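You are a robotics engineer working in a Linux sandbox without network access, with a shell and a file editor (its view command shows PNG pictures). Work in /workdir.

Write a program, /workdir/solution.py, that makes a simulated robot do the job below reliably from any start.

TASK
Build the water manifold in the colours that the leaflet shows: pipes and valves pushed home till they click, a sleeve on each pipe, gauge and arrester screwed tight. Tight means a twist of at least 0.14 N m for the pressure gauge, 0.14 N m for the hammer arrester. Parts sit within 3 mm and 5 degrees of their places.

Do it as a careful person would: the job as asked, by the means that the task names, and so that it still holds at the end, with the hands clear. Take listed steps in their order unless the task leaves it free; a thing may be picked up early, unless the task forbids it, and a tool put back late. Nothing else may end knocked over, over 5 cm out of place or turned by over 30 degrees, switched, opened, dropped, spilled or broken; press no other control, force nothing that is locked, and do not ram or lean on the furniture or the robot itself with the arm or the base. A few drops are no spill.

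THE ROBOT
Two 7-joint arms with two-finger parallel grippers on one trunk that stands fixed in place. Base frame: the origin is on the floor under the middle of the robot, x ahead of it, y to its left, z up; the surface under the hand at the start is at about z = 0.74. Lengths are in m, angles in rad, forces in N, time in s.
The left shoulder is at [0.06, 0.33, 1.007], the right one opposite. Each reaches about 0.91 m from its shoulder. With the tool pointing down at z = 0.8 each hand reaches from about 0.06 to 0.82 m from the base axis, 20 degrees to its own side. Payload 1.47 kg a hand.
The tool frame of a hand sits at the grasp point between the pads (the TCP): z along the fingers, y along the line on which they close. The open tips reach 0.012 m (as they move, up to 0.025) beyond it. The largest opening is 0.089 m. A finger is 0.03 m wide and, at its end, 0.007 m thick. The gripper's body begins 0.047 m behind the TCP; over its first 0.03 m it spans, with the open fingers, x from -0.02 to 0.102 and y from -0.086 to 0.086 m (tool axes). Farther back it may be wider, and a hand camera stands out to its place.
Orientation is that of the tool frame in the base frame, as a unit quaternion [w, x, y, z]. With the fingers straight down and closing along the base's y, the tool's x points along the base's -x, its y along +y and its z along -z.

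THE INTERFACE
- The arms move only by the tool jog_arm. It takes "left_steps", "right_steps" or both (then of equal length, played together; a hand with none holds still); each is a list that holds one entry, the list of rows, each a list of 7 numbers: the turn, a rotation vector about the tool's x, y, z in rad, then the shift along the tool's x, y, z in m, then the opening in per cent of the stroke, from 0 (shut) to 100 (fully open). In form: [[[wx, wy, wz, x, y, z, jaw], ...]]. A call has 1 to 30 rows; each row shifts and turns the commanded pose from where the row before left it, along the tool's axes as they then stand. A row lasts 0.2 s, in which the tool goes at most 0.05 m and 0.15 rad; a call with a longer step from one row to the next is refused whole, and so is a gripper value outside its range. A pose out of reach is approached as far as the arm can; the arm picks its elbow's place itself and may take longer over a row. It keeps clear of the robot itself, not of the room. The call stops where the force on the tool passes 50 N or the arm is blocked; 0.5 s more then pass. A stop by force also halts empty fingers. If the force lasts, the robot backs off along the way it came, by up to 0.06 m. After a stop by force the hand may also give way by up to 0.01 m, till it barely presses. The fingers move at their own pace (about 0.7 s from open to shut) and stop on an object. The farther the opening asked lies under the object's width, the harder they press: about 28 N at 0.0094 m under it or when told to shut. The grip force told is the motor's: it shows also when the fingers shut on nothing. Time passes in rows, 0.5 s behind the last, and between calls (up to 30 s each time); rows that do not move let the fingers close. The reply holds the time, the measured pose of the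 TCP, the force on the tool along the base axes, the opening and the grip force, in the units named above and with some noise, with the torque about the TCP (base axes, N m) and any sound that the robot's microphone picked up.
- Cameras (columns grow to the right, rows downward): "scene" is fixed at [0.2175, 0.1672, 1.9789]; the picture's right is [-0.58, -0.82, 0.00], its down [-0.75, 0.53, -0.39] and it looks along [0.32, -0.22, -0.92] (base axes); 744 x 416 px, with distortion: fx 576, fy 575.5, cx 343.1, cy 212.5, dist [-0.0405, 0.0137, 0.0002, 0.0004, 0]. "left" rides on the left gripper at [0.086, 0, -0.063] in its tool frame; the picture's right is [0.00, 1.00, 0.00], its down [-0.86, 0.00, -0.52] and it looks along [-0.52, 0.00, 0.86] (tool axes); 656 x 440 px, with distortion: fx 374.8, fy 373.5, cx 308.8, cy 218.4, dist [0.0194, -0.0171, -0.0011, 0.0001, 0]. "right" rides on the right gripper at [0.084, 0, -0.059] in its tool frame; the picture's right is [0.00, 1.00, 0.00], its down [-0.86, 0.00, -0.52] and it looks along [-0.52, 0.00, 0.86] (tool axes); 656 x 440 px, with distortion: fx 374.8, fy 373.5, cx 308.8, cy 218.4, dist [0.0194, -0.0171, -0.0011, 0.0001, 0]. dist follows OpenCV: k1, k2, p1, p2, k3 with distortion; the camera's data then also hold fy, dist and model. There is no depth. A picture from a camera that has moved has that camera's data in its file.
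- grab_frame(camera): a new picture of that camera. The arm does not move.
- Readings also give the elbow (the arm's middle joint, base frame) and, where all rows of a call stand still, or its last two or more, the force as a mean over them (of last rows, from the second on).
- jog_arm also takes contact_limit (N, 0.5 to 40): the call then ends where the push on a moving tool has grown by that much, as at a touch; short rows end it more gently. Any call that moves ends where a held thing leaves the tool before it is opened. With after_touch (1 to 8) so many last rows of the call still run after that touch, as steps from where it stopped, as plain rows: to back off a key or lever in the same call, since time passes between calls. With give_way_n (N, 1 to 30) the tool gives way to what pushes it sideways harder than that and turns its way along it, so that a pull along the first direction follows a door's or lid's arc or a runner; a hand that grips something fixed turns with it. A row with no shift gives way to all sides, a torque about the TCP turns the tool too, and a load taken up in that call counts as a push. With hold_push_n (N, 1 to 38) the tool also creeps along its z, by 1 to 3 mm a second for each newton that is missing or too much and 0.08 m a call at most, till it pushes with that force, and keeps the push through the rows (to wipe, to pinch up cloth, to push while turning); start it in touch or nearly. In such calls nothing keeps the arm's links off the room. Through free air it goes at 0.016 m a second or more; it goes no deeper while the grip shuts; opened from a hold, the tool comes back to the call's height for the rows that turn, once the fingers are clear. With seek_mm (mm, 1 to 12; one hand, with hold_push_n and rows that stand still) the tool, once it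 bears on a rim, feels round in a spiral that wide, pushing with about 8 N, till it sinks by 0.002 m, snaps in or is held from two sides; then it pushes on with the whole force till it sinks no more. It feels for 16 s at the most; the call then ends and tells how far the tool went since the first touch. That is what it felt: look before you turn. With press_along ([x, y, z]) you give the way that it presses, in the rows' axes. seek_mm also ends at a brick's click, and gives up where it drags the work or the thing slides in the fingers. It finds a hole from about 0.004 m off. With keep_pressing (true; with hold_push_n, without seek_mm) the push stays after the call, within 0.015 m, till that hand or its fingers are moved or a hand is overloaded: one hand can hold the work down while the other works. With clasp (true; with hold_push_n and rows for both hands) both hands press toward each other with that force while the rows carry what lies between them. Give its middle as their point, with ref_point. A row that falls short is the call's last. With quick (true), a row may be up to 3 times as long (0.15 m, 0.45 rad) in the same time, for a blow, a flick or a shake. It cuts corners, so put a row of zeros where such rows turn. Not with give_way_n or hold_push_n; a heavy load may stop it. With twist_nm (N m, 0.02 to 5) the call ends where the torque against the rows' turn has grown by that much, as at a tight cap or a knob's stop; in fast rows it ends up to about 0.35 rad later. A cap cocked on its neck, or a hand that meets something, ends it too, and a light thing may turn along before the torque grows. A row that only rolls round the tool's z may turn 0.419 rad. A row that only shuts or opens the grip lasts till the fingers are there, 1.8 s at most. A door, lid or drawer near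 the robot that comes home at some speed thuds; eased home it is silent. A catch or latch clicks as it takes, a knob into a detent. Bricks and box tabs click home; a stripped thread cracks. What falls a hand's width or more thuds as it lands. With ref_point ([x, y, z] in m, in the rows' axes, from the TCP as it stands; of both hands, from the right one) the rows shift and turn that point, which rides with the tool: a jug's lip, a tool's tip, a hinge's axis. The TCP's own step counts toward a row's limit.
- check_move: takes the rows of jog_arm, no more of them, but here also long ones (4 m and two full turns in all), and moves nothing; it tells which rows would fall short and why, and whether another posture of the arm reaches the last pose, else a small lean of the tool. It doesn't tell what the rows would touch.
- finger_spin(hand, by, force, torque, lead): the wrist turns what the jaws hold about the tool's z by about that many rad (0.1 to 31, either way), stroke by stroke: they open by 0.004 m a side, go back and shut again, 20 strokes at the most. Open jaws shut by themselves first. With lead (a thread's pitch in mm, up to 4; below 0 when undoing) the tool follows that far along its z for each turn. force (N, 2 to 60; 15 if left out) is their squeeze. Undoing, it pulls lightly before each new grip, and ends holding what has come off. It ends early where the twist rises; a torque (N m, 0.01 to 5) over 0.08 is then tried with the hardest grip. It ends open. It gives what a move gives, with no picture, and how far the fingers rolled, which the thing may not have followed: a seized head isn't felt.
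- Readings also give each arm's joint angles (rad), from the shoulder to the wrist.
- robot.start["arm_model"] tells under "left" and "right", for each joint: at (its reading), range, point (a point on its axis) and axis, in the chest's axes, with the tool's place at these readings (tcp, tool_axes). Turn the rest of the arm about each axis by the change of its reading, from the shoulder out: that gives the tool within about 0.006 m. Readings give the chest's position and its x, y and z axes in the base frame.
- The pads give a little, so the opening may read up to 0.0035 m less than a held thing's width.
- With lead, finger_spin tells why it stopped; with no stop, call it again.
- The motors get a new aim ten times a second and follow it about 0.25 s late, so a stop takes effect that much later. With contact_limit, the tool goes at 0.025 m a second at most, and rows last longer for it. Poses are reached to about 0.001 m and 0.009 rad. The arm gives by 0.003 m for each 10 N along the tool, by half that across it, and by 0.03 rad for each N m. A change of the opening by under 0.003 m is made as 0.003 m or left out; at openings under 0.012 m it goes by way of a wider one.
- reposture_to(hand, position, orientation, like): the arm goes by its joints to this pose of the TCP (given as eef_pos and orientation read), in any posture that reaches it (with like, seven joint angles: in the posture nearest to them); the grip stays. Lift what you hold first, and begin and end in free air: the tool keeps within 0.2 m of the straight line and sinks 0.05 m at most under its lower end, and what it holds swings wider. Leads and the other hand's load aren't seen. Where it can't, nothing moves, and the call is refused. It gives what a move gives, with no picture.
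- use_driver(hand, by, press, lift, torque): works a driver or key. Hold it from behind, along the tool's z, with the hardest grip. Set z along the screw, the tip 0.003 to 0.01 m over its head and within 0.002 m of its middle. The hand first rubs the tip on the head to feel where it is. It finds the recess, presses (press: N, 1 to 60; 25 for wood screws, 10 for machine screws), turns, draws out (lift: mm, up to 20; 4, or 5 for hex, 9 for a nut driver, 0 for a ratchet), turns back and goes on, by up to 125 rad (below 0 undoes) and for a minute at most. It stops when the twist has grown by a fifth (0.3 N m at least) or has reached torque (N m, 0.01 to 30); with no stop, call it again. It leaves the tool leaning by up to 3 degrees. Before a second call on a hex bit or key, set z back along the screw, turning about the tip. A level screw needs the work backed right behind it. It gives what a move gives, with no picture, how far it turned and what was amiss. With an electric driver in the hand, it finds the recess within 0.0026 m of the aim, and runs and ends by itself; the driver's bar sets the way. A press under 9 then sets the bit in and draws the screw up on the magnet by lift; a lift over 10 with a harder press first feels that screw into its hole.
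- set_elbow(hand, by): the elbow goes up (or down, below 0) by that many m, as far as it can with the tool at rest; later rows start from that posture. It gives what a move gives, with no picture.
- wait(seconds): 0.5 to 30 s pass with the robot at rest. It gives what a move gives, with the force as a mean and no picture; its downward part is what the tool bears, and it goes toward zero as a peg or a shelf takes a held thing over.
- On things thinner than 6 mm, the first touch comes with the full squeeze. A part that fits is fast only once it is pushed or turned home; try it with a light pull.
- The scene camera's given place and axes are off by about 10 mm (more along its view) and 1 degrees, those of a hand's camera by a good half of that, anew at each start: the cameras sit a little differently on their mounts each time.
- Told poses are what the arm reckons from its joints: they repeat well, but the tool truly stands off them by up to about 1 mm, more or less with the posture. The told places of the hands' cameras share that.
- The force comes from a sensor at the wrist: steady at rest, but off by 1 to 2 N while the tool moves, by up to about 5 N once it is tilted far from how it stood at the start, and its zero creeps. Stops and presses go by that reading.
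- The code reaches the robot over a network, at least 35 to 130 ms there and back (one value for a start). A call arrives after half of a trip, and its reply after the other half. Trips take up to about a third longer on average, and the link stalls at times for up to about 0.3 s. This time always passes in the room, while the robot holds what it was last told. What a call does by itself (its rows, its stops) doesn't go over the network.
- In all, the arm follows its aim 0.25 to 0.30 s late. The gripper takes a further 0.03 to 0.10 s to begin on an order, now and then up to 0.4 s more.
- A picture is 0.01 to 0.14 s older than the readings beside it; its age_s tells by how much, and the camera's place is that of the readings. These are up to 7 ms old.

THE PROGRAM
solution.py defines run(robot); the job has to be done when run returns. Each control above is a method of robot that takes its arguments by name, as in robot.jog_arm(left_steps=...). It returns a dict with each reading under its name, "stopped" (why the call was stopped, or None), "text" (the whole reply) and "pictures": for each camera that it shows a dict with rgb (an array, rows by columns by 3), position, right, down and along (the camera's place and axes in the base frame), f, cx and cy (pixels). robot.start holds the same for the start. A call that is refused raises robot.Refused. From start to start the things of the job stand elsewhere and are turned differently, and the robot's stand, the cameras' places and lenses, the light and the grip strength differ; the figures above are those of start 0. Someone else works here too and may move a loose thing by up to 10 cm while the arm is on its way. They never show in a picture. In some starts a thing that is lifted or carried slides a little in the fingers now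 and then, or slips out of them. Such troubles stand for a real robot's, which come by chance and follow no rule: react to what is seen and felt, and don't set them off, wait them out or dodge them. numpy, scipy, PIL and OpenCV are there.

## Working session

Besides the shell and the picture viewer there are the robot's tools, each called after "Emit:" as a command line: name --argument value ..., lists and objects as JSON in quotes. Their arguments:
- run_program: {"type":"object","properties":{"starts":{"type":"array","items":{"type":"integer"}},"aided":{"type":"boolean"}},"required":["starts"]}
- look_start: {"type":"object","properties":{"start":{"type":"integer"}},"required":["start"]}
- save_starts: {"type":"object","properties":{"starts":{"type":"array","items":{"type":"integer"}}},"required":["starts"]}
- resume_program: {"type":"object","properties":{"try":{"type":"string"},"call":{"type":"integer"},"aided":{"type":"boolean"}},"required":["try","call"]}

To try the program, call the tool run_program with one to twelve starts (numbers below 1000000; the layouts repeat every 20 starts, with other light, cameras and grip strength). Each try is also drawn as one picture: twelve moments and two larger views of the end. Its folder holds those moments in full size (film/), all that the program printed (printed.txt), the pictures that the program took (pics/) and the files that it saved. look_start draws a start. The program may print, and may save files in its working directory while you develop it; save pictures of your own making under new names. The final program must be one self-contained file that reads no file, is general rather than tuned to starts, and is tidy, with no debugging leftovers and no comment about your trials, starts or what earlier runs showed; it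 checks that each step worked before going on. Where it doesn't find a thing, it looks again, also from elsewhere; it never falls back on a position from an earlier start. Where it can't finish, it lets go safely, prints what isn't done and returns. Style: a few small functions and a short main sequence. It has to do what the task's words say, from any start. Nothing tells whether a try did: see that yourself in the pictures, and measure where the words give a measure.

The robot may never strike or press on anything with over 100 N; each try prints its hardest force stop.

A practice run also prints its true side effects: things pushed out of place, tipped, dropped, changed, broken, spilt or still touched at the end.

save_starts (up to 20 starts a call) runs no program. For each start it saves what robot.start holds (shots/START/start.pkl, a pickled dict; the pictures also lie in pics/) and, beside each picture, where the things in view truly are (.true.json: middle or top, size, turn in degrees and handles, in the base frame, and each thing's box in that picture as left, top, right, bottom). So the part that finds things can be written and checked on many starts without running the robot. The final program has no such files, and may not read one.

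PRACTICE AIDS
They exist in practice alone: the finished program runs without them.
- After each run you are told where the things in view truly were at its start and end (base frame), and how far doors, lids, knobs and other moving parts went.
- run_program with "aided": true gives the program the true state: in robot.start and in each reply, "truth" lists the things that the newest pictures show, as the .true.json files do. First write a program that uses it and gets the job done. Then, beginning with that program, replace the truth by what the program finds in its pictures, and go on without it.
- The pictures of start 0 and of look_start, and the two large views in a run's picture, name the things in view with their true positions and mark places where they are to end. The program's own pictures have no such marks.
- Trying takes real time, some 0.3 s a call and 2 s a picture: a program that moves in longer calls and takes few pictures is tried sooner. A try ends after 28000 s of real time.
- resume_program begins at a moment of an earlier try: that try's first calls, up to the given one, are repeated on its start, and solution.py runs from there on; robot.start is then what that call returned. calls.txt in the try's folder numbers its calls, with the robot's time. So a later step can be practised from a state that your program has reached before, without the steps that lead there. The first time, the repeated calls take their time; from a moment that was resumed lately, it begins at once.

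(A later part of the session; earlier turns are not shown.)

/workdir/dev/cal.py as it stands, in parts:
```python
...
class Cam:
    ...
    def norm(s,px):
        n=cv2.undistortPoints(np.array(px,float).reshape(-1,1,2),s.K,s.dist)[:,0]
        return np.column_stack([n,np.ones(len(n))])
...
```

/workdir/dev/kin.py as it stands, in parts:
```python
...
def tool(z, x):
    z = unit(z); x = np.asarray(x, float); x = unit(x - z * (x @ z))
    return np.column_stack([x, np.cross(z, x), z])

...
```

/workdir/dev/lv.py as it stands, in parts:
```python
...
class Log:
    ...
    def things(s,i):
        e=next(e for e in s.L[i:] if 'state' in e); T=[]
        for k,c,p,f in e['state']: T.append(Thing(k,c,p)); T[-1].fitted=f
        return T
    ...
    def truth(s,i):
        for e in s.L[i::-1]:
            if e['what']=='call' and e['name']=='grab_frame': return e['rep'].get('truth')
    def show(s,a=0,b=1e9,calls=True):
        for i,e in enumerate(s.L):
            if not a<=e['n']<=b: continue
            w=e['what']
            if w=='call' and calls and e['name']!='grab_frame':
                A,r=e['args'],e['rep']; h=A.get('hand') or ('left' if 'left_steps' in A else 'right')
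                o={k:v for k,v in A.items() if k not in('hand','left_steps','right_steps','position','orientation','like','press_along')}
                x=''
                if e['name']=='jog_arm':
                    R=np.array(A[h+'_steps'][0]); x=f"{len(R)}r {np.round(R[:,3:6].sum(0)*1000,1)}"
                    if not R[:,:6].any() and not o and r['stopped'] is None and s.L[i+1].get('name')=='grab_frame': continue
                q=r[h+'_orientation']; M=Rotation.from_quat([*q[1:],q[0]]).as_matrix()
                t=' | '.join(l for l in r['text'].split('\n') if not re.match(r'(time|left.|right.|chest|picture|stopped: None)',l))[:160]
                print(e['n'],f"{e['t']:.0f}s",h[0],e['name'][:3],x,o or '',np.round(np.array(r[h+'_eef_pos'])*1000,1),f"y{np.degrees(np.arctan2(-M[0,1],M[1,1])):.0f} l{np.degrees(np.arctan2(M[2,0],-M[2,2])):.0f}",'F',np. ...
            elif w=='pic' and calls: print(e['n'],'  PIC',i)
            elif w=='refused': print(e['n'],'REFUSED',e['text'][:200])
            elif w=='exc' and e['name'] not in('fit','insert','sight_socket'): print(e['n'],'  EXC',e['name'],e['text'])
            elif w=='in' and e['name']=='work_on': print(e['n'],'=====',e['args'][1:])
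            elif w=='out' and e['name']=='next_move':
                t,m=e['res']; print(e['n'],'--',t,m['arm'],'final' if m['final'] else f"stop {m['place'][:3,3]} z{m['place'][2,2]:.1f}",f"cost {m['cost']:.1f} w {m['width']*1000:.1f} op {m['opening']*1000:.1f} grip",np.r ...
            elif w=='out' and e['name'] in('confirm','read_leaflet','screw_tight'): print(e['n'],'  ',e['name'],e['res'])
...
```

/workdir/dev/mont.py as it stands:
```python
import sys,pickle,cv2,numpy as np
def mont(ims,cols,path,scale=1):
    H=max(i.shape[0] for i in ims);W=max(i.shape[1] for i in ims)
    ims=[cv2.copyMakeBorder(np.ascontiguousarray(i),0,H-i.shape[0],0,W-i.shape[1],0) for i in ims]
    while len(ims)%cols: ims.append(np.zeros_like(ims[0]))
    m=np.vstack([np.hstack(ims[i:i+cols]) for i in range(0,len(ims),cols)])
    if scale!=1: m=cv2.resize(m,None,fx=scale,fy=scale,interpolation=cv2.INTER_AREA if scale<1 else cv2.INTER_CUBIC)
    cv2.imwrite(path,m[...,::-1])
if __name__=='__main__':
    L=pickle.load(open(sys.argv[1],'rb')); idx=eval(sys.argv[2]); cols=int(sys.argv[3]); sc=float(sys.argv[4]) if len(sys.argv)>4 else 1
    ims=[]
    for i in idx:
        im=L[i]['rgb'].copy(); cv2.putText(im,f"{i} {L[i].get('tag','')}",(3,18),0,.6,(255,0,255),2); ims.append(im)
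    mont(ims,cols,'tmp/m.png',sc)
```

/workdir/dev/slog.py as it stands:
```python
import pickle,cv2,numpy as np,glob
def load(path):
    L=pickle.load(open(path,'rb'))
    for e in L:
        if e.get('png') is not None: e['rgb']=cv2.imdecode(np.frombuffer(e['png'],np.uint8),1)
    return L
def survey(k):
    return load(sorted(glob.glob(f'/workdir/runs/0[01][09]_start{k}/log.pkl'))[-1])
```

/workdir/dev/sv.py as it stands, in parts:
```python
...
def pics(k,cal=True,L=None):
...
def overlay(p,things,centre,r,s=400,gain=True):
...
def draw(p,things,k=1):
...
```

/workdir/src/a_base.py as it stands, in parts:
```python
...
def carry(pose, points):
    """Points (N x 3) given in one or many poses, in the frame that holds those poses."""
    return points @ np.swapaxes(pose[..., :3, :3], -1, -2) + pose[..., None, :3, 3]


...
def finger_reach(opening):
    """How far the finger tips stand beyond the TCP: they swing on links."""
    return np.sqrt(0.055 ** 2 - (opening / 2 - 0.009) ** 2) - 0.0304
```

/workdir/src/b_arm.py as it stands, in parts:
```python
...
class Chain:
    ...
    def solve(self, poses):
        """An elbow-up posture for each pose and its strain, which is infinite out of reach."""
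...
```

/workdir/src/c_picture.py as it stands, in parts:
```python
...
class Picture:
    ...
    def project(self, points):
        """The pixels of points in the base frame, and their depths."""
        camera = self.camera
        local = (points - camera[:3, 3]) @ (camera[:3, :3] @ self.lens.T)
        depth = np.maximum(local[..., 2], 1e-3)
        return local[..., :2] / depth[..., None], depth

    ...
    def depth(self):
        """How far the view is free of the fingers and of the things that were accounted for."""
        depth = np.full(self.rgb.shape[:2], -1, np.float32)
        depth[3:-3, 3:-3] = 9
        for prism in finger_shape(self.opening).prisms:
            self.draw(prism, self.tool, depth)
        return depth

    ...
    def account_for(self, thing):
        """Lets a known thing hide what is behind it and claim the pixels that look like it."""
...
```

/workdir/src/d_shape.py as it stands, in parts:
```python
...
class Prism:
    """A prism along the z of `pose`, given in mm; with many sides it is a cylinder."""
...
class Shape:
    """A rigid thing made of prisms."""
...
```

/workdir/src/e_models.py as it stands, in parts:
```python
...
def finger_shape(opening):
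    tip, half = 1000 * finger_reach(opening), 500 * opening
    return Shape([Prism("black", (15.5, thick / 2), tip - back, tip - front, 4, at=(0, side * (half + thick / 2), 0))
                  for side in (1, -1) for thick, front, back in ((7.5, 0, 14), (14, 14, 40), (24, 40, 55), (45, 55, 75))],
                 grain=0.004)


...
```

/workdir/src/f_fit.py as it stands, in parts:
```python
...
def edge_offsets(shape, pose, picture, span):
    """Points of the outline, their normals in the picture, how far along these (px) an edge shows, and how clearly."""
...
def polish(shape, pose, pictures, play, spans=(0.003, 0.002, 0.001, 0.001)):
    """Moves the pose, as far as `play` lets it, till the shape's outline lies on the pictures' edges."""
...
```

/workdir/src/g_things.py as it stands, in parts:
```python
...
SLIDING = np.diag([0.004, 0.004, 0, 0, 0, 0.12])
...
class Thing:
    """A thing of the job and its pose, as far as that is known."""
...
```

```bash
cd /workdir/dev; sed -i "s/|chest|picture|stopped: None)/|chest|picture|stops so|stopped: None)/" lv.py; cat > acc.py <<'EOF'
from lv import *
NAME={'pipe':'pipe stub','sleeve':'marker sleeve','valve':'shut-off valve'}
def true_of(g,i,kind,pose):
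    c=pose[:3,3]-(.0075*pose[:3,0] if kind=='valve' else 0)
    T=[t for t in g.truth(i) or [] if t['name']==NAME.get(kind)]
    if not T: return None
    t=min(T,key=lambda t:np.linalg.norm(np.array(t['centre'])-c)); return t
def err(kind,pose,t,R=np.eye(3)): return np.round((pose[:3,3]-(.0075*pose[:3,0] if kind=='valve' else 0)-t['centre'])@R*1000,1)
def tilt(p): return np.degrees(np.arccos(abs(p[2,2]).clip(0,1)))
if __name__=='__main__':
  for k in eval(sys.argv[2]):
    g=Log(sys.argv[1],k)
    for i,e in enumerate(g.L):
        if e['what']=='in' and e['name']==sys.argv[3]:
            j=next(j for j in range(i+1,len(g.L)) if g.L[j]['what'] in('out','exc') and g.L[j]['name']==e['name']); o=g.L[j]; h=e['args'][0]; tool=o['arms'][h]['pose']
            if e['name']=='confirm':
                idx=[n for n,(a,b) in enumerate(zip(e['state'],o['state'])) if a[2] is not None and (b[2] is None or np.any(a[2]!=b[2]))]
                if not idx: continue
                n=idx[0]; a,b=e['state'][n][2],o['state'][n][2]; R=np.eye(3)
            else:
                n=e['arms'][h]['held']; a,b=(tool@np.linalg.inv(x['arms'][h]['grip']) for x in(e,o)); R=tool[:3,:3]
            kind=e['state'][n][0]; t=true_of(g,j,kind,a)
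            if b is None: b=a*np.nan
            print(k,e['n'],'pic',i+3,h[0],e['state'][n][1],kind,o['what'],f"tilt {tilt(a):.1f}->{tilt(b):.1f}",*(('true',t['tilt'],'prior',err(kind,a,t,R),'after',err(kind,b,t,R)) if t else ('change',np.round((b-a)[:3,3]@R*1000,1))))
EOF
OMP_NUM_THREADS=1 python3 acc.py 12 "[0,9]" measure_grip; OMP_NUM_THREADS=1 python3 acc.py 12 "[0,9]" confirm
```

```text
0 131 pic 199 r None gauge out tilt 0.2->0.2 change [0.1 0.2 0.3]
0 154 pic 243 r None gauge out tilt 0.0->0.9 change [0.9 0.3 0. ]
0 185 pic 299 l None arrester out tilt 0.1->0.5 change [ 1.7 -0.8  0.8]
0 209 pic 344 r None arrester out tilt 0.2->11.8 change [6.7 0.3 7.7]
0 516 pic 799 l red pipe out tilt 0.2->0.6 true 0 prior [-2.8  0.1 -0.7] after [-2.1 -0.3 -1.2]
0 551 pic 861 r red pipe out tilt 0.1->3.4 true 0 prior [-1.7 -1.3 -0.5] after [-10.6  -0.3  10.8]
0 635 pic 985 l white sleeve out tilt 0.1->20.3 true 0 prior [0.  0.  2.5] after [-10.6  -1.2   2.9]
0 860 pic 1314 r red pipe out tilt 0.1->5.1 true 0 prior [-1.7 -1.  -0.2] after [-12.    0.3  11.3]
0 948 pic 1442 r red pipe out tilt 89.9->88.9 true 96 prior [-2.4 -0.8  3.3] after [-2.4 -0.5  3.3]
0 973 pic 1488 r red pipe out tilt 0.2->1.4 true 0 prior [ 1.5  0.7 -2.2] after [ 0.1  0.  -0.3]
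0 1010 pic 1554 l blue pipe out tilt 0.1->7.5 true 0 prior [-2.7  0.5  0.2] after [-12.4  -1.6  10.5]
0 1472 pic 2189 r blue pipe out tilt 0.1->7.3 true 0 prior [-2.5 -1.2  0.2] after [-14.9   0.1  16.4]
0 2064 pic 2983 r blue pipe out tilt 0.1->13.2 true 8 prior [ 0.5 -1.  -2.5] after [-14.9   0.4   6.1]
0 2604 pic 3720 r white sleeve out tilt 0.0->10.9 true 0 prior [-1.1 -0.9 -0.1] after [-13.3   3.    6.8]
0 2690 pic 3859 l white sleeve exc tilt 0.1->5.6 true 179 prior [-0.2  1.   0. ] after [-21.3   3.3 -10. ]
0 2698 pic 3875 l white sleeve out tilt 89.8->82.0 true 96 prior [-21.5   2.8 -10.6] after [-19.5   0.1  13.9]
0 2779 pic 4001 r white sleeve exc tilt 0.1->6.1 true 180 prior [-1.  -0.9  0.6] after [-4.7 -4.8  2.1]
0 2785 pic 4015 r white sleeve out tilt 0.2->0.7 true 174 prior [-5.6 -5.1  1.7] after [-5.4 -4.9  1.9]
0 2805 pic 4055 r white sleeve exc tilt 0.1->18.6 true 180 prior [-1.4 -1.4  0.2] after [-7.1 -5.1  3. ]
0 2811 pic 4069 r white sleeve out tilt 0.0->0.1 true 161 prior [-7.6 -5.1  2.3] after [-7.8 -4.9  2.1]
0 2830 pic 4108 r white sleeve exc tilt 0.1->0.5 true 180 prior [-1.1 -0.3 -0.6] after [-0.7  0.2 -1.3]
9 100 pic 164 l red valve out tilt 89.9->76.8 true 87 prior [-12.7   0.3  -8.2] after [-5.2  2.5  4. ]
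9 125 pic 207 r red valve out tilt 0.1->3.6 true 1 prior [-3.5  0.8  3.8] after [-3.2  0.9  1.4]
9 353 pic 561 l red pipe out tilt 0.2->0.2 true 0 prior [-1.   0.1 -0.7] after [-10.    1.6   5.6]
9 439 pic 690 l red pipe out tilt 0.0->5.2 true 179 prior [ 0.2 -0.1 -0.4] after [-0.9  2.   0.4]
9 475 pic 755 l red pipe out tilt 0.1->1.9 true 1 prior [-0.6  1.  -0.5] after [-4.   1.8  2.9]
9 561 pic 892 l red pipe out tilt 0.2->3.8 true 0 prior [-2.2  1.2 -0.3] after [-9.8  1.9  9.2]
9 652 pic 1024 l red pipe out tilt 89.8->84.8 true 90 prior [-1.3 -0.1 -0.3] after [-2.5  1.7  1.1]
9 678 pic 1071 l red pipe exc tilt 0.2->0.5 true 179 prior [-0.4 -0.1 -1. ] after [ 0.8 -0.   0.4]
9 685 pic 1086 l red pipe out tilt 0.2->1.0 true 179 prior [ 0.4  0.5 -0.7] after [-0.8 -0.2 -0.8]
9 708 pic 1129 l red pipe out tilt 0.1->2.2 true 180 prior [-7.7  0.1 -0.3] after [-3.8  2.3  4.2]
9 745 pic 1195 l blue pipe out tilt 0.0->0.5 true 1 prior [-0.4 -0.3 -0.4] after [-7.6  1.4  4.3]
9 825 pic 1315 r orange sleeve out tilt 0.2->0.4 true 0 prior [-2.8  1.4 -0.2] after [-1.6  1.7 -2. ]
9 1023 pic 1621 l blue pipe out tilt 0.2->4.7 true 0 prior [-0.8  0.6  0.1] after [-5.7  3.5 -1.1]
9 1053 pic 1678 l blue pipe out tilt 0.1->1.6 true 0 prior [-2.8  0.1 -0.7] after [-21.1   4.4  10.9]
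9 1391 pic 2157 l white sleeve out tilt 0.2->8.1 true 0 prior [-1.6 -0.1 -0.9] after [ 0.9  1.6 -4.3]
9 1400 pic 2171 l white sleeve out tilt 0.2->0.6 true 6 prior [ 1.6  1.5 -4.1] after [ 1.9  1.1 -4.2]
9 1958 pic 2978 l yellow sleeve exc tilt 0.3->23.3 true 0 prior [ 0.5 -0.  -0.1] after [-11.3  -3.6  13.1]
9 1964 pic 2992 l yellow sleeve exc tilt 0.0->8.8 true 23 prior [-11.9  -3.2  13.2] after [-17.1  -6.3  28.1]
9 1971 pic 3006 l yellow sleeve out tilt 0.1->4.6 true 32 prior [-16.4  -6.2  28.1] after [-13.1   0.6   9.7]
9 2043 pic 3117 l green sleeve out tilt 0.2->0.8 true 0 prior [-1.6  0.5 -0.4] after [-0.3  1.4 -1.1]
9 2604 pic 3872 l green sleeve out tilt 0.3->1.3 true 0 prior [-0.5 -0.4  0.2] after [ 0.2  0.9 -0.5]
0 62 pic 91 l None gauge out tilt 0.0->0.0 change [-0.6 -0.   0. ]
0 123 pic 186 r None gauge out tilt 52.0->52.0 change [ 0.2 -0.6  0. ]
0 139 pic 212 r None gauge out tilt 0.2->0.2 change [-1.7 -3.3  0. ]
0 145 pic 227 r None gauge out tilt 0.2->0.2 change [-0.4  1.4  0. ]
0 166 pic 264 r None gauge out tilt 0.0->0.0 change [0.6 3.2 0. ]
0 174 pic 283 l None arrester out tilt 90.0->90.0 change [0.9 0.5 0. ]
0 193 pic 312 l None arrester out tilt 0.2->0.2 change [0.2 0.4 0. ]
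0 201 pic 329 r None arrester out tilt 0.2->0.2 change [-4.9 -4.3  0. ]
0 222 pic 366 r None arrester exc tilt 0.0->nan change [nan nan nan]
0 275 pic 443 l None arrester exc tilt 0.0->nan change [nan nan nan]
0 321 pic 512 l None arrester exc tilt 0.0->nan change [nan nan nan]
0 375 pic 590 l None arrester out tilt 90.0->90.0 change [4.4 2.6 0. ]
0 436 pic 676 l None arrester out tilt 90.0->90.0 change [9.8 6.6 0. ]
0 442 pic 691 l None arrester out tilt 90.0->90.0 change [ 5.1 -2.3  0. ]
0 506 pic 782 l red pipe out tilt 0.0->0.0 true 0 prior [0.1 1.  0.2] after [0.2 2.6 0.2]
0 532 pic 824 l red pipe out tilt 0.0->0.0 true 0 prior [-1.1 -1.6  0. ] after [-1.9  1.9  0. ]
0 542 pic 845 r red pipe out tilt 0.0->0.0 true 0 prior [-0.   0.6  0.2] after [-0.8 -1.7  0.2]
0 571 pic 892 r red pipe exc tilt 0.0->nan true 0 prior [ -1.5 -60.6   0. ] after [nan nan nan]
0 626 pic 971 l white sleeve out tilt 0.0->0.0 true 0 prior [-1.5  1.4  0.1] after [-0.5  0.7  0.1]
0 643 pic 998 l white sleeve exc tilt 0.2->nan true 0 prior [-7.  13.6  0.1] after [nan nan nan]
0 851 pic 1298 r red pipe out tilt 0.0->0.0 true 0 prior [-1.   0.4  0.2] after [-2.7  0.3  0.2]
0 880 pic 1345 r red pipe exc tilt 0.0->nan true 0 prior [  -2.1 -123.2    0. ] after [nan nan nan]
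0 938 pic 1427 r red pipe out tilt 90.0->90.0 true 96 prior [-1.4  2.2 -4. ] after [-1.4  0.9 -4. ]
0 956 pic 1455 r red pipe out tilt 89.9->89.9 true 90 prior [-2.2 -0.3  0.1] after [-1.6 -0.3  0.1]
0 964 pic 1472 r red pipe out tilt 89.9->89.9 true 90 prior [-1.6 -0.3  0.1] after [-2.2 -0.8  0.1]
0 994 pic 1520 r red pipe out tilt 0.0->0.0 true 0 prior [-1.5 -3.3  0. ] after [ 0.9 -1.7  0. ]
0 1002 pic 1539 l blue pipe out tilt 0.0->0.0 true 0 prior [-0.3  1.3  0.2] after [-1.   2.1  0.2]
0 1029 pic 1584 l blue pipe exc tilt 0.0->nan true 27 prior [-15.2  10.5 -14. ] after [nan nan nan]
0 1464 pic 2174 r blue pipe out tilt 0.0->0.0 true 0 prior [0.1 0.6 0.2] after [-0.7 -2.1  0.2]
0 1492 pic 2220 r blue pipe exc tilt 0.0->nan true 0 prior [ -1.9 -60.3  -1. ] after [nan nan nan]
0 2055 pic 2967 r blue pipe out tilt 0.0->0.0 true 0 prior [-1.   0.6  0.2] after [-3.2 -1.2  0.2]
0 2083 pic 3013 r blue pipe exc tilt 0.0->nan true 0 prior [-92.  -0.   0.] after [nan nan nan]
0 2387 pic 3418 r blue pipe exc tilt 90.0->nan true 0 prior [ 32.2  34.1 -87. ] after [nan nan nan]
0 2592 pic 3696 r white sleeve out tilt 0.0->0.0 true 0 prior [-1.3 -0.3  0.1] after [-1.5 -0.6  0.1]
0 2612 pic 3733 r white sleeve out tilt 0.2->0.2 true 0 prior [ -9.3 -10.9   0.1] after [-1.7 -0.2  0.1]
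0 2616 pic 3745 r white sleeve out tilt 0.2->0.2 true 0 prior [-1.7 -0.2  0.1] after [-1.5 -0.4  0.1]
0 2678 pic 3840 l white sleeve out tilt 90.0->90.0 true 90 prior [-1.5  0.2  0.5] after [-0.7  1.5  0.5]
0 2706 pic 3888 l white sleeve out tilt 90.0->90.0 true 180 prior [-15.2  14.5   1.5] after [-2.4  3.1  1.5]
0 2711 pic 3901 l white sleeve exc tilt 90.0->nan true 180 prior [-2.4  3.1  1.5] after [nan nan nan]
0 2771 pic 3986 r white sleeve out tilt 0.0->0.0 true 180 prior [-1.   0.3  0.1] after [-1.2 -0.2  0.1]
0 2793 pic 4028 r white sleeve out tilt 0.0->0.0 change [5.2 0.2 0. ]
0 2797 pic 4040 r white sleeve out tilt 0.0->0.0 change [ 0.  -0.2  0. ]
0 2819 pic 4082 r white sleeve out tilt 0.1->0.1 true 180 prior [-10.1  -2.5   0.1] after [-1.8 -0.6  0.1]
0 2823 pic 4094 r white sleeve out tilt 0.1->0.1 true 180 prior [-1.8 -0.6  0.1] after [-1.6 -0.1  0.1]
9 60 pic 89 r red valve out tilt 90.0->90.0 true 90 prior [178.9 183.6   0. ] after [182.9 179.7   0. ]
9 68 pic 106 r red valve out tilt 90.0->90.0 true 90 prior [182.9 179.7   0. ] after [183.3 179.9   0. ]
9 80 pic 127 r red valve out tilt 90.0->90.0 true 90 prior [183.3 179.9   0. ] after [178.5 186.7   0. ]
9 89 pic 145 l red valve out tilt 90.0->90.0 true 90 prior [-1.5  1.7  0. ] after [-2.5 -0.3  0. ]
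9 108 pic 177 l red valve out tilt 89.4->89.4 true 90 prior [-0.9 -1.3  0.3] after [-1.4 -1.   0.3]
9 115 pic 192 r red valve out tilt 89.4->89.4 true 90 prior [  23.6 -129.     0.3] after [  21.9 -124.6    0.3]
9 133 pic 220 r red valve out tilt 0.2->0.2 true 90 prior [-116.6  340.6   24.1] after [-118.2  337.7   24.1]
9 143 pic 241 l None gauge out tilt 0.0->0.0 change [-0.9 -0.2  0. ]
9 197 pic 324 l None gauge out tilt 90.0->90.0 change [-1.7  4.1  0. ]
9 269 pic 427 r None gauge exc tilt 90.0->nan change [nan nan nan]
9 328 pic 514 r None gauge exc tilt 90.0->nan change [nan nan nan]
9 344 pic 545 l red pipe out tilt 0.0->0.0 true 0 prior [1.3 4.2 0.2] after [-1.2 -0.9  0.2]
9 372 pic 591 l red pipe exc tilt 0.0->nan true 0 prior [   4.4 -145.9   53. ] after [nan nan nan]
9 430 pic 674 l red pipe out tilt 90.0->90.0 true 90 prior [-2.7 -0.3  0. ] after [-1.3 -1.   0. ]
9 458 pic 720 l red pipe out tilt 0.0->0.0 true 180 prior [-2.  0.  0.] after [0.3 5.6 0. ]
9 466 pic 739 l red pipe out tilt 0.0->0.0 true 0 prior [-0.2  0.   0.2] after [-1.5  0.5  0.2]
9 491 pic 780 l red pipe out tilt 0.0->0.0 true 0 prior [-1.7 -1.   0. ] after [-2.2  0.1  0. ]
9 499 pic 799 l red pipe exc tilt 0.0->nan true 0 prior [0.2 0.3 0.2] after [nan nan nan]
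9 552 pic 876 l red pipe out tilt 0.0->0.0 true 0 prior [-1.2 -0.8  0.2] after [-2.5 -0.4  0.2]
9 581 pic 923 l red pipe exc tilt 0.0->nan true 0 prior [ -1.4 -61.2   0. ] after [nan nan nan]
9 643 pic 1010 l red pipe out tilt 90.0->90.0 true 90 prior [-3.5 -0.5  0. ] after [-1.  -1.7  0. ]
9 660 pic 1037 l red pipe out tilt 89.9->89.9 true 90 prior [-0.8  2.   0.1] after [-1.7 -0.9  0.1]
9 669 pic 1055 l red pipe out tilt 89.9->89.9 true 90 prior [-1.7 -0.9  0.1] after [-2.9  0.1  0.1]
9 693 pic 1099 l red pipe out tilt 0.2->0.2 true 180 prior [-1.  -1.1  0.2] after [-1.7 -1.4  0.2]
9 698 pic 1112 l red pipe out tilt 0.2->0.2 true 180 prior [-1.7 -1.4  0.2] after [-8.3  0.6  0.2]
9 727 pic 1159 l red pipe out tilt 0.0->0.0 true 180 prior [-1.6 -0.7  0. ] after [-1.8  0.2  0. ]
9 736 pic 1179 l blue pipe out tilt 0.0->0.0 true 0 prior [ 0.2 -1.3  0.2] after [-1.4 -0.6  0.2]
9 764 pic 1225 l blue pipe exc tilt 0.0->nan true 180 prior [-91.6  -0.8   0. ] after [nan nan nan]
9 818 pic 1303 r orange sleeve out tilt 0.0->0.0 true 0 prior [-1.4  0.3  0.1] after [ 0.1 -3.7  0.1]
9 833 pic 1328 r orange sleeve out tilt 0.2->0.2 true 0 prior [-0.7 -1.2  0.1] after [-1.7 -1.8  0.1]
9 841 pic 1345 l yellow sleeve exc tilt 0.0->nan true 0 prior [-1.  -0.4  0.1] after [nan nan nan]
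9 902 pic 1435 l yellow sleeve exc tilt 0.0->nan true 0 prior [-0.9 -0.6  0.1] after [nan nan nan]
9 958 pic 1519 l yellow sleeve exc tilt 0.0->nan true 0 prior [-1.  -0.4  0.1] after [nan nan nan]
9 1014 pic 1605 l blue pipe out tilt 0.0->0.0 true 0 prior [-0.4 -0.8  0.2] after [-2.4 -0.3  0.2]
9 1037 pic 1644 l blue pipe out tilt 0.0->0.0 true 0 prior [-1.8 -0.8  0. ] after [-2.4 -0.6  0. ]
9 1045 pic 1663 l blue pipe out tilt 0.0->0.0 true 0 prior [ 2.8 -0.3  0.2] after [-2.4 -0.8  0.2]
9 1072 pic 1708 l blue pipe exc tilt 0.0->nan true 0 prior [ -1.9 -61.    0. ] after [nan nan nan]
9 1383 pic 2142 l white sleeve out tilt 0.0->0.0 true 0 prior [-2.5 -0.7  0.1] after [-2.  -0.5  0.1]
9 1408 pic 2186 l white sleeve exc tilt 0.0->nan true 0 prior [-2.1  0.3  0. ] after [nan nan nan]
9 1512 pic 2333 l white sleeve exc tilt 90.0->nan true 0 prior [-154.3   83.4    1.5] after [nan nan nan]
9 1628 pic 2494 l white sleeve exc tilt 90.0->nan true 0 prior [-156.3   87.4    1.5] after [nan nan nan]
9 1688 pic 2579 l white sleeve exc tilt 90.0->nan true 0 prior [-158.3   84.5    1.5] after [nan nan nan]
9 1742 pic 2659 l yellow sleeve exc tilt 0.0->nan true 0 prior [-1.  -0.2  0.1] after [nan nan nan]
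9 1794 pic 2735 l yellow sleeve exc tilt 0.0->nan true 0 prior [-1.  -0.3  0.1] after [nan nan nan]
9 1847 pic 2812 l yellow sleeve exc tilt 0.0->nan true 0 prior [-1.1 -0.4  0.1] after [nan nan nan]
9 1900 pic 2889 l yellow sleeve exc tilt 0.0->nan true 0 prior [-1.3 -0.1  0.1] after [nan nan nan]
9 1948 pic 2961 l yellow sleeve out tilt 0.0->0.0 true 0 prior [-1.1 -0.1  0.1] after [-1.3 -1.3  0.1]
9 1979 pic 3019 l yellow sleeve exc tilt 0.2->nan true 0 prior [ 9.5 16.4  0.1] after [nan nan nan]
9 2033 pic 3100 l green sleeve out tilt 0.0->0.0 true 0 prior [-1.1 -0.7  0.1] after [-0.6 -0.9  0.1]
9 2051 pic 3132 l green sleeve exc tilt 0.0->nan true 0 prior [-0.8 -1.6  0. ] after [nan nan nan]
9 2596 pic 3857 l green sleeve out tilt 0.0->0.0 true 0 prior [-1.2 -1.   0.1] after [-0.3 -0.9  0.1]
9 2612 pic 3887 l green sleeve exc tilt 0.0->nan true 0 prior [-2.  -1.2  0. ] after [nan nan nan]
```

```bash
cd /workdir/dev; cat > x.py <<'EOF'
from acc import *
ims=[]
for k,i in [(0,344),(0,861),(0,1554),(0,985),(9,561),(9,1678),(9,2978),(9,207),(9,1345)]:
    g=Log(12,k); p=g.pic(i); e=next(e for e in g.L[i::-1] if 'arms' in e); A=e['arms'][p.arm.hand]
    T=[Thing(a,b,c) for a,b,c,d in e['state']]
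    if A['held'] is not None: T[A['held']].pose=p.tool@np.linalg.inv(A['grip'])
    f=types.SimpleNamespace(shape=finger_shape(p.opening),pose=p.tool)
    ims.append(draw(p,T+[f])[110:,110:550]); print(k,i,p.arm.hand,p.arm.mount_error*[1e3,1e3,1e3,57,57,57])
mont(ims,3,'/workdir/tmp/m.png',1.1)
EOF
OMP_NUM_THREADS=1 python3 x.py
```

```text
0 344 right [ -3.358   1.58  -18.381   0.212   0.428  -0.436]
0 861 right [ -3.358   1.58  -18.381   0.212   0.428  -0.436]
0 1554 left [-2.407  1.346 -7.317 -0.156  0.423  0.21 ]
0 985 left [-2.407  1.346 -7.317 -0.156  0.423  0.21 ]
9 561 left [-3.232  0.964  3.38   0.036 -0.161  0.307]
9 1678 left [-3.232  0.964  3.38   0.036 -0.161  0.307]
9 2978 left [-3.232  0.964  3.38   0.036 -0.161  0.307]
9 207 right [ 1.167  5.55  13.371  0.473  0.234  0.281]
9 1345 left [-3.232  0.964  3.38   0.036 -0.161  0.307]
```

View /workdir/tmp/m.png

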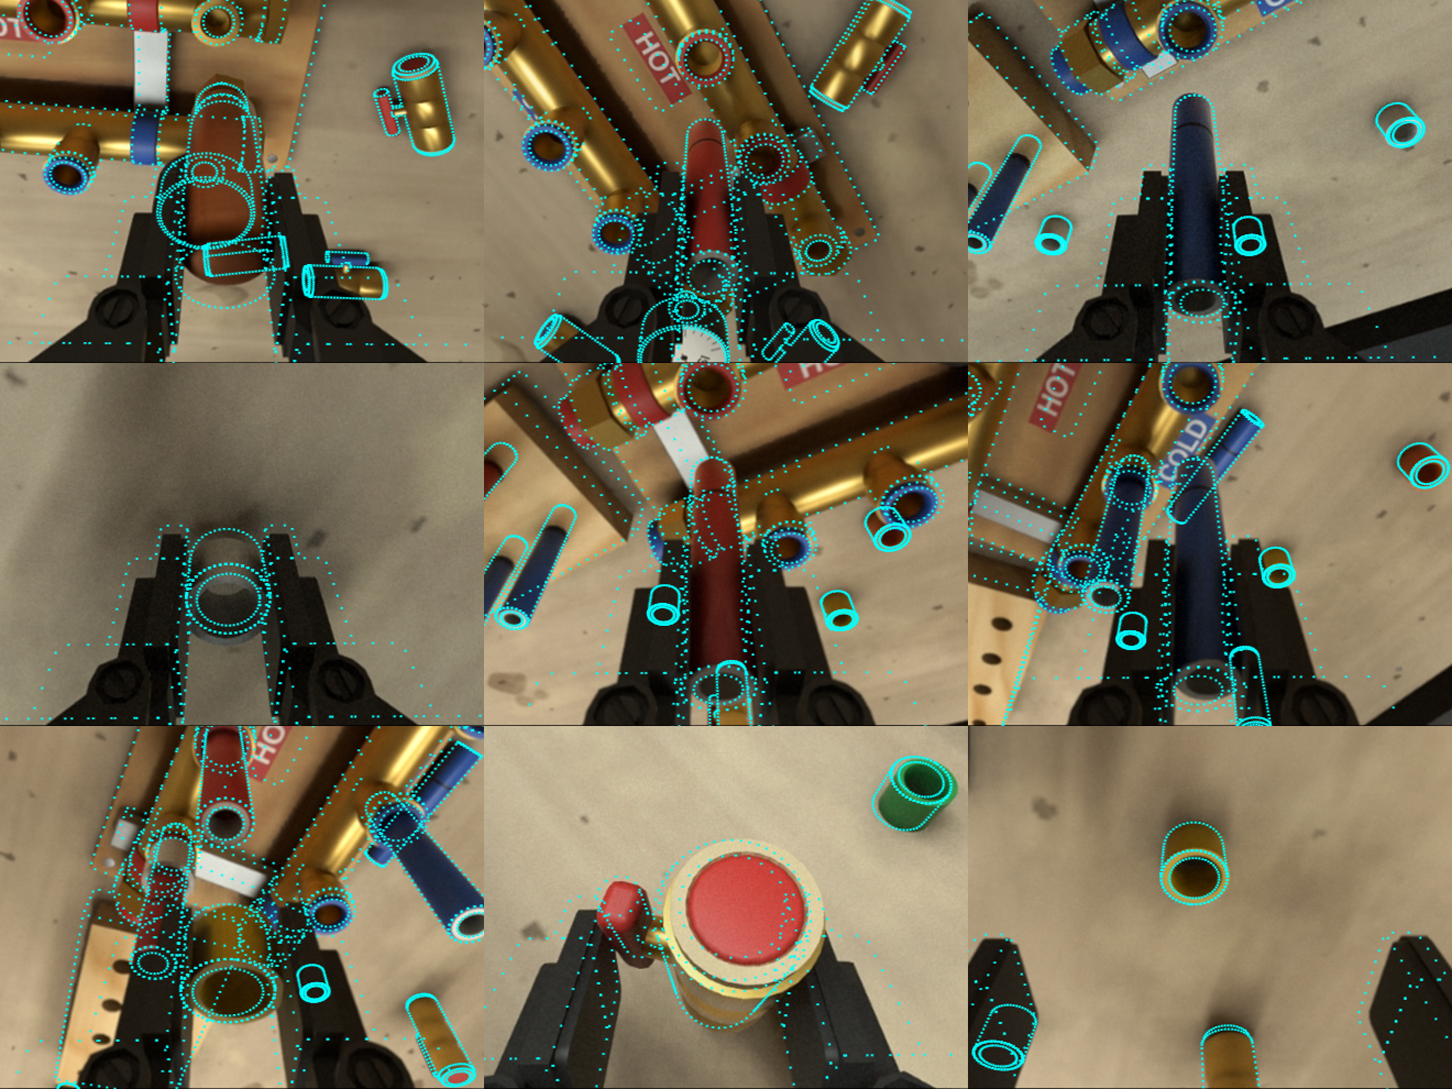

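```bash
cd /workdir/dev; cat > x.py <<'EOF'
from sv import *
np.set_printoptions(precision=1,suppress=True,linewidth=220)
ims=[]
for k in (0,3,9,12):
    arms,P=pics(k)
    for h in arms:
        Q=[p for p in P[:12] if p.arm.hand==h]; p=Q[0]
        rgb=np.median([q.rgb for q in Q],0).astype(np.uint8); p.rgb=np.uint8(np.clip((rgb/p.arm.bench_colour)**.6*200,0,255))
        im=draw(p,[types.SimpleNamespace(shape=finger_shape(p.opening),pose=p.tool)],2)
        ims.append(np.hstack([im[600:,120:420],im[600:,860:1160]]))
mont(ims,2,'/workdir/tmp/m.png',1.1)
EOF
OMP_NUM_THREADS=1 python3 x.py
```

```text
(no output)
```

View /workdir/tmp/m.png

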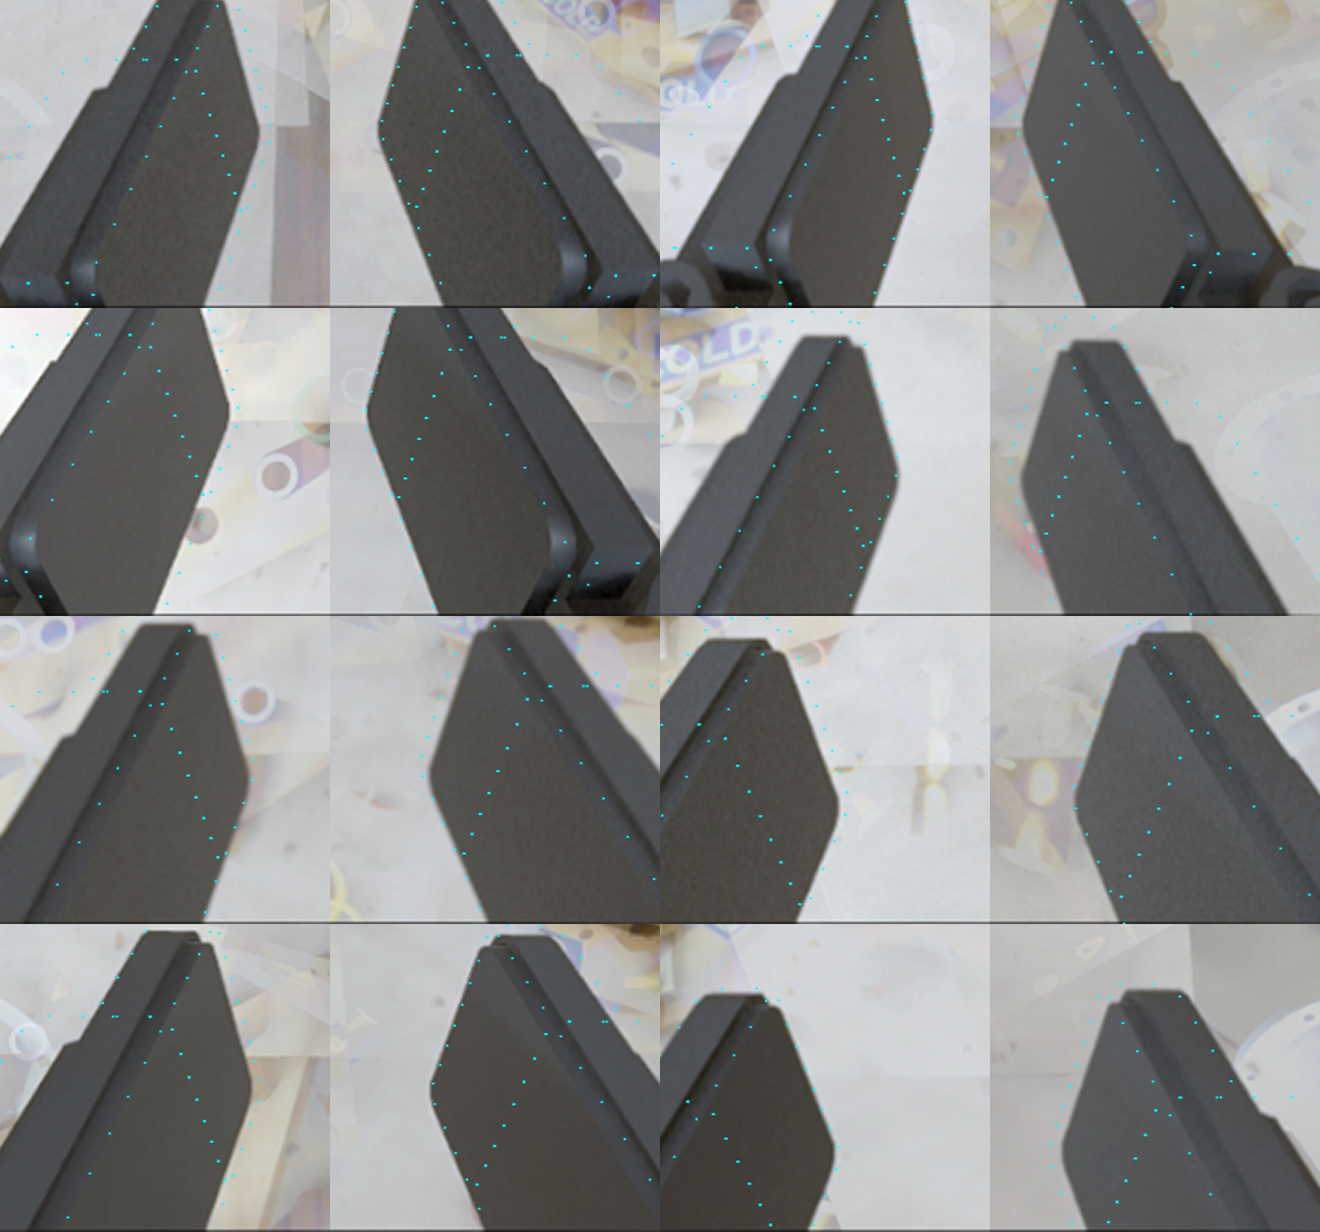

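```bash
cd /workdir/dev; cat dims.py; cat > fing.py <<'EOF'
from sv import *
np.set_printoptions(precision=2,suppress=True,linewidth=220)
def tips(opening,d):
    half=500*opening; tip=1000*finger_reach(opening)
    return Shape([pr for s in(1,-1) for pr in (Prism("black",(d[0],1),tip-30,tip+d[1],4,at=(0,s*(half+1+d[2]),0)),Prism("black",(d[3],(d[4]-2)/2),tip-12,tip+d[5],4,at=(0,s*(half+(d[4]+2)/2),0)))],grain=.001)
Q=[]
for k in range(20):
    arms,P=pics(k)
    for h in arms:
        q=[p for p in P[:12] if p.arm.hand==h]; p=q[0]; p.rgb=np.median([x.rgb for x in q],0).astype(np.uint8); p.depth[3:-3,3:-3]=9; p.evidence; Q.append(p)
d=np.array([14.,-2,0,14.5,7,-1])
play=np.diag([.003,.003,.003,0,0,0]); poses=[p.tool for p in Q]
for it in range(6):
    poses=[polish(tips(p.opening,d),T,[p],play,spans=(.002,.001,.0005)) for p,T in zip(Q,poses)]
    off=np.array([(np.linalg.inv(p.tool)@T)[:3,3] for p,T in zip(Q,poses)])*1000; m=np.median(off,0)
    print(d,m,off.std(0))
    # dims step
    A=[];b=[]
    for p,T in zip(Q,poses):
        sh=tips(p.opening,d); pts,n,o,c=edge_offsets(sh,T,p,.0005)
        half=p.opening/2; tip=finger_reach(p.opening); y=np.abs(pts[:,1])-half; s=np.sign(pts[:,1]); near=lambda a,b:np.abs(a*1000-b)<.02
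        pad=y*1000<2+d[2]+.01; pad&=np.abs(pts[:,0])*1000<d[0]+.01; pad&=(pts[:,2]-tip)*1000<d[1]+.01
        D=np.zeros((9,len(pts),3))
        D[0,:,0]=np.sign(pts[:,0])*near(np.abs(pts[:,0]),d[0])*pad; D[1,:,2]=near(pts[:,2]-tip,d[1])*pad; D[2,:,1]=s*pad
        D[3,:,0]=np.sign(pts[:,0])*near(np.abs(pts[:,0]),d[3])*~pad; D[4,:,1]=s*near(y,d[4]); D[5,:,2]=near(pts[:,2]-tip,d[5])*~pad
        D[6,:,0]=D[7,:,1]=D[8,:,2]=1
        J=np.array([((p.project(carry(T,pts+x*1e-4))[0]-p.project(carry(T,pts))[0])*n).sum(1)*10 for x in D]).T
        w=np.sqrt(c/(1+(o/.5)**2))*(c>.6*c.max()); J,o=J*w[:,None],o*w
        t=J[:,6:]; pr=np.eye(len(o))-t@np.linalg.pinv(t); A.append(pr@J[:,:6]); b.append(pr@o)
    A,b=np.vstack(A),np.concatenate(b); d+=np.linalg.solve(A.T@A+np.diag([1,1,1e4,1,1,1])*3,A.T@b); d[[1,5]]+=m[2]; print('  rms',b.std())
print(off.T,[round(p.opening*1000,1) for p in Q])
ims=[]
for p,T in list(zip(Q,poses))[:16:4]:
    im=draw(p,[types.SimpleNamespace(shape=tips(p.opening,d),pose=T)],3); ims.append(np.hstack([im[800:,150:650],im[800:,1300:1800]]))
mont(ims,2,'/workdir/tmp/m.png',.7)
EOF
OMP_NUM_THREADS=1 python3 fing.py
```

```text
from sv import *
def quality(sh,T,P,play,spans=(.003,.002,.001)):
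    T=polish(sh,T,P,play,spans); q=0;n=0
    for p in P:
        pts,nr,off,cl=edge_offsets(sh,T,p,.002)
        if len(pts): q+=(cl*np.exp(-off**2/.8)).sum(); n+=cl.sum()
    return q,n,T
def descend(make,x,cases,play,steps=(2,1,.5)):
    x=np.array(x,float)
    def f(x):
        sh=make(*x); r=[quality(sh,T,P,play) for T,P in cases]; return sum(a[0] for a in r)/sum(a[1] for a in r),[a[2] for a in r]
    best,Ts=f(x)
    for st in steps:
        imp=True
        while imp:
            imp=False
            for i in range(len(x)):
                for s in(1,-1):
                    y=x.copy(); y[i]+=s*st; v,Ts2=f(y)
                    if v>best+1e-4: best,x,imp=v,y,True; cases[:]=[(T,P) for T,(_,P) in zip(Ts2,cases)]; break
        print(st,x,best,flush=True)
    return x
[14.  -2.   0.  14.5  7.  -1. ] [0.12 0.04 0.26] [0.43 0.42 0.76]
  rms 0.1063064373643952
[13.99 -1.67  0.   14.47  7.04 -0.73] [0.36 0.11 0.13] [0.52 0.55 0.77]
  rms 0.10553017238613643
[14.02 -1.53  0.   14.44  7.05 -0.61] [0.39 0.1  0.08] [0.55 0.61 0.74]
  rms 0.10783466443282087
[14.12 -1.39  0.   14.38  7.05 -0.5 ] [0.5  0.12 0.  ] [0.59 0.64 0.71]
  rms 0.11136423286492952
[14.25 -1.26  0.   14.33  7.06 -0.43] [ 0.57  0.16 -0.12] [0.6  0.66 0.68]
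  rms 0.10414791942855349
[14.39 -1.2   0.   14.37  7.04 -0.54] [ 0.57  0.2  -0.16] [0.62 0.67 0.64]
  rms 0.10550532792287551
[[ 0.6   0.14  1.17  0.84  1.07  0.09  0.66 -0.22  0.64  1.99 -0.18  0.15  1.52  1.77  0.86  1.35  1.08  0.05  0.17  0.51  0.89  1.26  1.13  0.65  0.6   1.23  0.03  0.19 -0.85  0.62  0.16  0.48  0.53  0.34  0.27  0.55
  -0.27  0.15  1.67 -0.52]
 [-0.71  0.16 -0.26  0.27  0.33  0.22 -0.53  0.92 -0.09  0.37  0.19  0.22  0.29  1.18  0.12  0.25  1.5  -0.66  0.22 -0.51 -0.33  0.27 -0.98  0.49 -0.33  0.61  1.87 -0.63  1.56  0.14  0.69 -0.2   1.97 -0.14  1.07  0.05
  -0.11  0.18  0.57  0.17]
 [-0.66 -0.23  1.37 -0.14  0.22 -0.89  0.34 -1.19 -0.05  1.19 -0.7  -1.32  1.   -0.36  0.69  0.3   0.87 -0.37 -0.86 -0.08  0.4  -0.25  0.17  0.3  -0.22  0.08 -0.37 -0.77 -0.19  0.65  0.07 -0.35 -0.33 -0.77 -0.69 -0.66
  -0.18  0.23  1.2  -0.01]] [89.0, 89.0, 88.8, 88.8, 88.8, 88.8, 88.7, 88.7, 88.8, 88.8, 88.8, 88.8, 88.7, 88.7, 88.8, 88.8, 88.8, 88.8, 88.7, 88.7, 88.7, 88.7, 88.8, 88.8, 88.9, 88.9, 88.7, 88.7, 88.8, 88.8, 88.9, 88.9, 88.8, 88.8, 88.8, 88.8, 88.9, 88.9, 88.9, 88.9]
```

View /workdir/tmp/m.png

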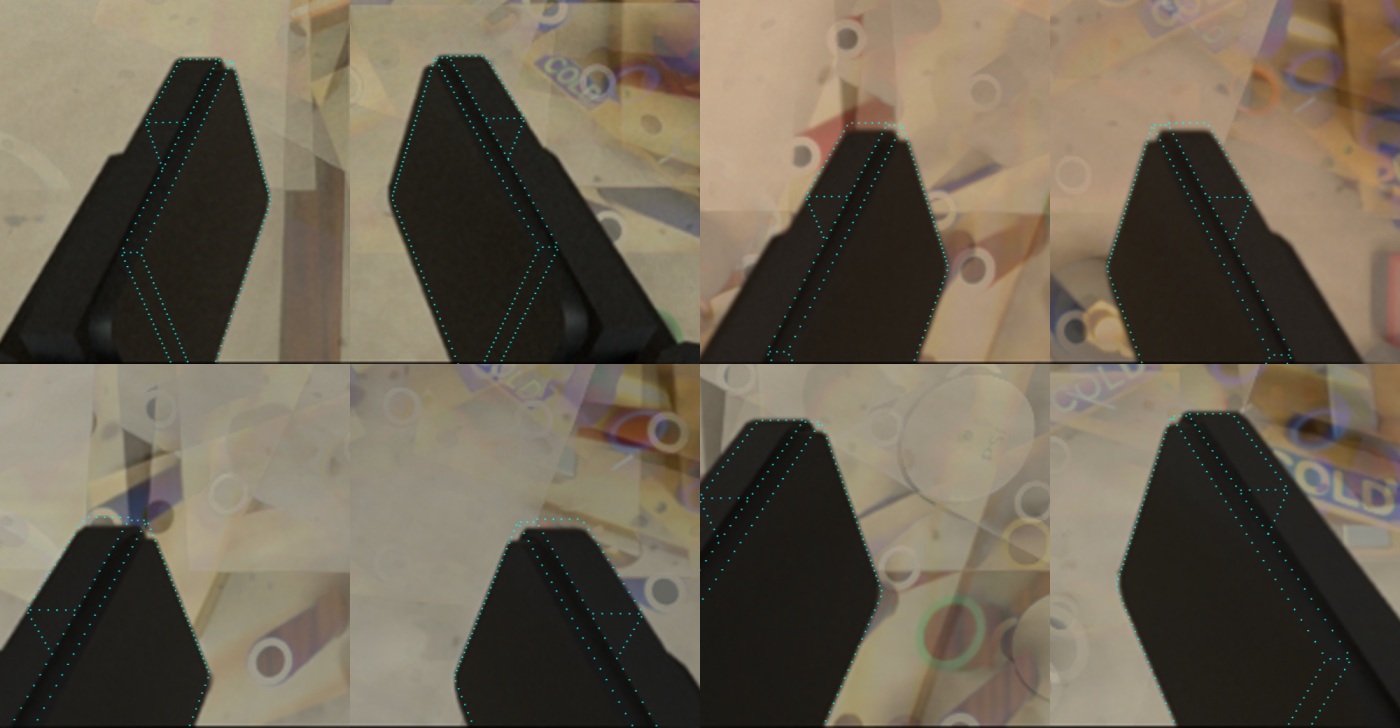

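```bash
cd /workdir/dev; sed -i 's/d=np.array(\[14.,-2,0,14.5,7,-1\])/d=np.array([14.4,-1.8,0,14.5,7,-1.8])/; s/edge_offsets(sh,T,p,.0005)/edge_offsets(sh,T,p,.001)/; s/(o\/.5)\*\*2/(o\/1.)**2/; s/spans=(.002,.001,.0005)/spans=(.002,.001,.001)/; s/^    poses=\[polish(tips(p.opening,d),T,/    poses=[polish(tips(p.opening,d),p.tool,/' fing.py; OMP_NUM_THREADS=1 python3 fing.py; cat > x.py <<'EOF'
from acc import *
ims=[]
for k,i in [(0,782),(0,845),(0,2967),(9,1605),(0,329),(0,212),(9,720),(9,1112),(9,1303)]:
    g=Log(12,k); p=g.pic(i); e=next(e for e in g.L[i::-1] if 'arms' in e); T=[Thing(a,b,c) for a,b,c,d in e['state']]; U=g.things(i)
    n=next(n for n,(a,b) in enumerate(zip(T,U)) if a.pose is not None and np.any(a.pose!=b.pose)); t=T[n]
    for o in T:
        if o is not t: p.account_for(o)
    pol=polish(t.shape,t.pose,[p],SLIDING*.5,(.002,.001,.001))
    print(k,i,t,(U[n].pose-t.pose)[:3,3]*1e3,(pol-t.pose)[:3,3]*1e3)
    ims.append(overlay(p,[(t.shape,t.pose)],t.pose[:3,3],.045,400))
mont(ims,3,'/workdir/tmp/m2.png',1.1)
EOF
OMP_NUM_THREADS=1 python3 x.py
```

```text
[14.4 -1.8  0.  14.5  7.  -1.8] [0.48 0.08 0.4 ] [0.53 0.48 0.67]
  rms 0.29403772585327764
[14.84 -1.06 -0.   15.03  7.04 -1.62] [ 0.34  0.21 -0.11] [0.78 0.6  0.56]
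  rms 0.23196841191966977
[15.06 -1.02 -0.   15.24  6.95 -1.94] [ 0.33  0.24 -0.09] [0.82 0.61 0.53]
  rms 0.1921345573383441
[15.15 -1.03 -0.   15.26  6.91 -2.06] [ 0.35  0.26 -0.05] [0.82 0.61 0.54]
  rms 0.18050721004165285
[15.17 -1.   -0.   15.25  6.91 -2.06] [ 0.36  0.27 -0.09] [0.82 0.61 0.54]
  rms 0.17679797011552265
[15.18 -0.99 -0.   15.25  6.9  -2.07] [ 0.36  0.27 -0.11] [0.82 0.61 0.55]
  rms 0.17511998617749622
[[ 0.38  0.04  1.85  0.68  0.38 -0.1   1.34 -0.57 -0.09  2.37 -0.36 -0.06  2.21  1.05  1.58  0.6   0.57 -0.65 -0.48 -0.26  0.17  1.2   0.45  1.32  0.34  1.7   1.    0.8  -0.17  1.22 -0.57 -0.05 -0.18  0.24  0.15  0.18
  -1.04  0.8   1.81  0.16]
 [-1.12  0.48 -0.23  0.62  0.32  0.6  -0.48  1.04 -0.09  0.15  0.62  0.58  0.34  1.22  0.14  0.26  0.89 -0.64  0.21 -0.5  -0.33  0.69 -0.98  0.47 -0.77  0.6   0.93 -0.63  1.58  0.14  0.68 -0.08 -0.02  0.28  1.43  0.29
  -0.11  0.21  0.35  0.17]
 [-0.06  0.04  1.1   0.22  0.01 -0.49  0.06 -1.32 -0.25  0.66 -0.12 -0.71  0.73 -0.51  0.39  0.07 -0.17 -0.57 -1.12 -0.35  0.2   0.1  -0.09  0.05  0.39 -0.06 -1.51 -0.94 -0.46  0.45 -0.16 -0.53  0.65 -0.3  -0.35 -0.51
  -0.43  0.02  0.7  -0.33]] [89.0, 89.0, 88.8, 88.8, 88.8, 88.8, 88.7, 88.7, 88.8, 88.8, 88.8, 88.8, 88.7, 88.7, 88.8, 88.8, 88.8, 88.8, 88.7, 88.7, 88.7, 88.7, 88.8, 88.8, 88.9, 88.9, 88.7, 88.7, 88.8, 88.8, 88.9, 88.9, 88.8, 88.8, 88.8, 88.8, 88.9, 88.9, 88.9, 88.9]
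0 782 red pipe [0.091 1.59  0.   ] [-0.044  1.144  0.   ]
0 845 red pipe [-0.83  -2.215  0.   ] [-0.301 -0.184  0.   ]
0 2967 blue pipe [-2.195 -1.844  0.   ] [-0.278 -0.574  0.   ]
9 1605 blue pipe [-1.964  0.507  0.   ] [-0.921  0.136  0.   ]
0 329 arrester [-4.927 -4.318  0.   ] [0.556 0.741 0.   ]
0 212 gauge [-1.73  -3.254  0.   ] [-1.549 -2.935  0.   ]
9 720 red pipe [2.356 5.555 0.   ] [0.902 1.064 0.   ]
9 1112 red pipe [-6.65   2.052  0.   ] [0.033 0.33  0.   ]
9 1303 orange sleeve [ 1.541 -3.922  0.   ] [ 0.053 -0.434  0.   ]
```

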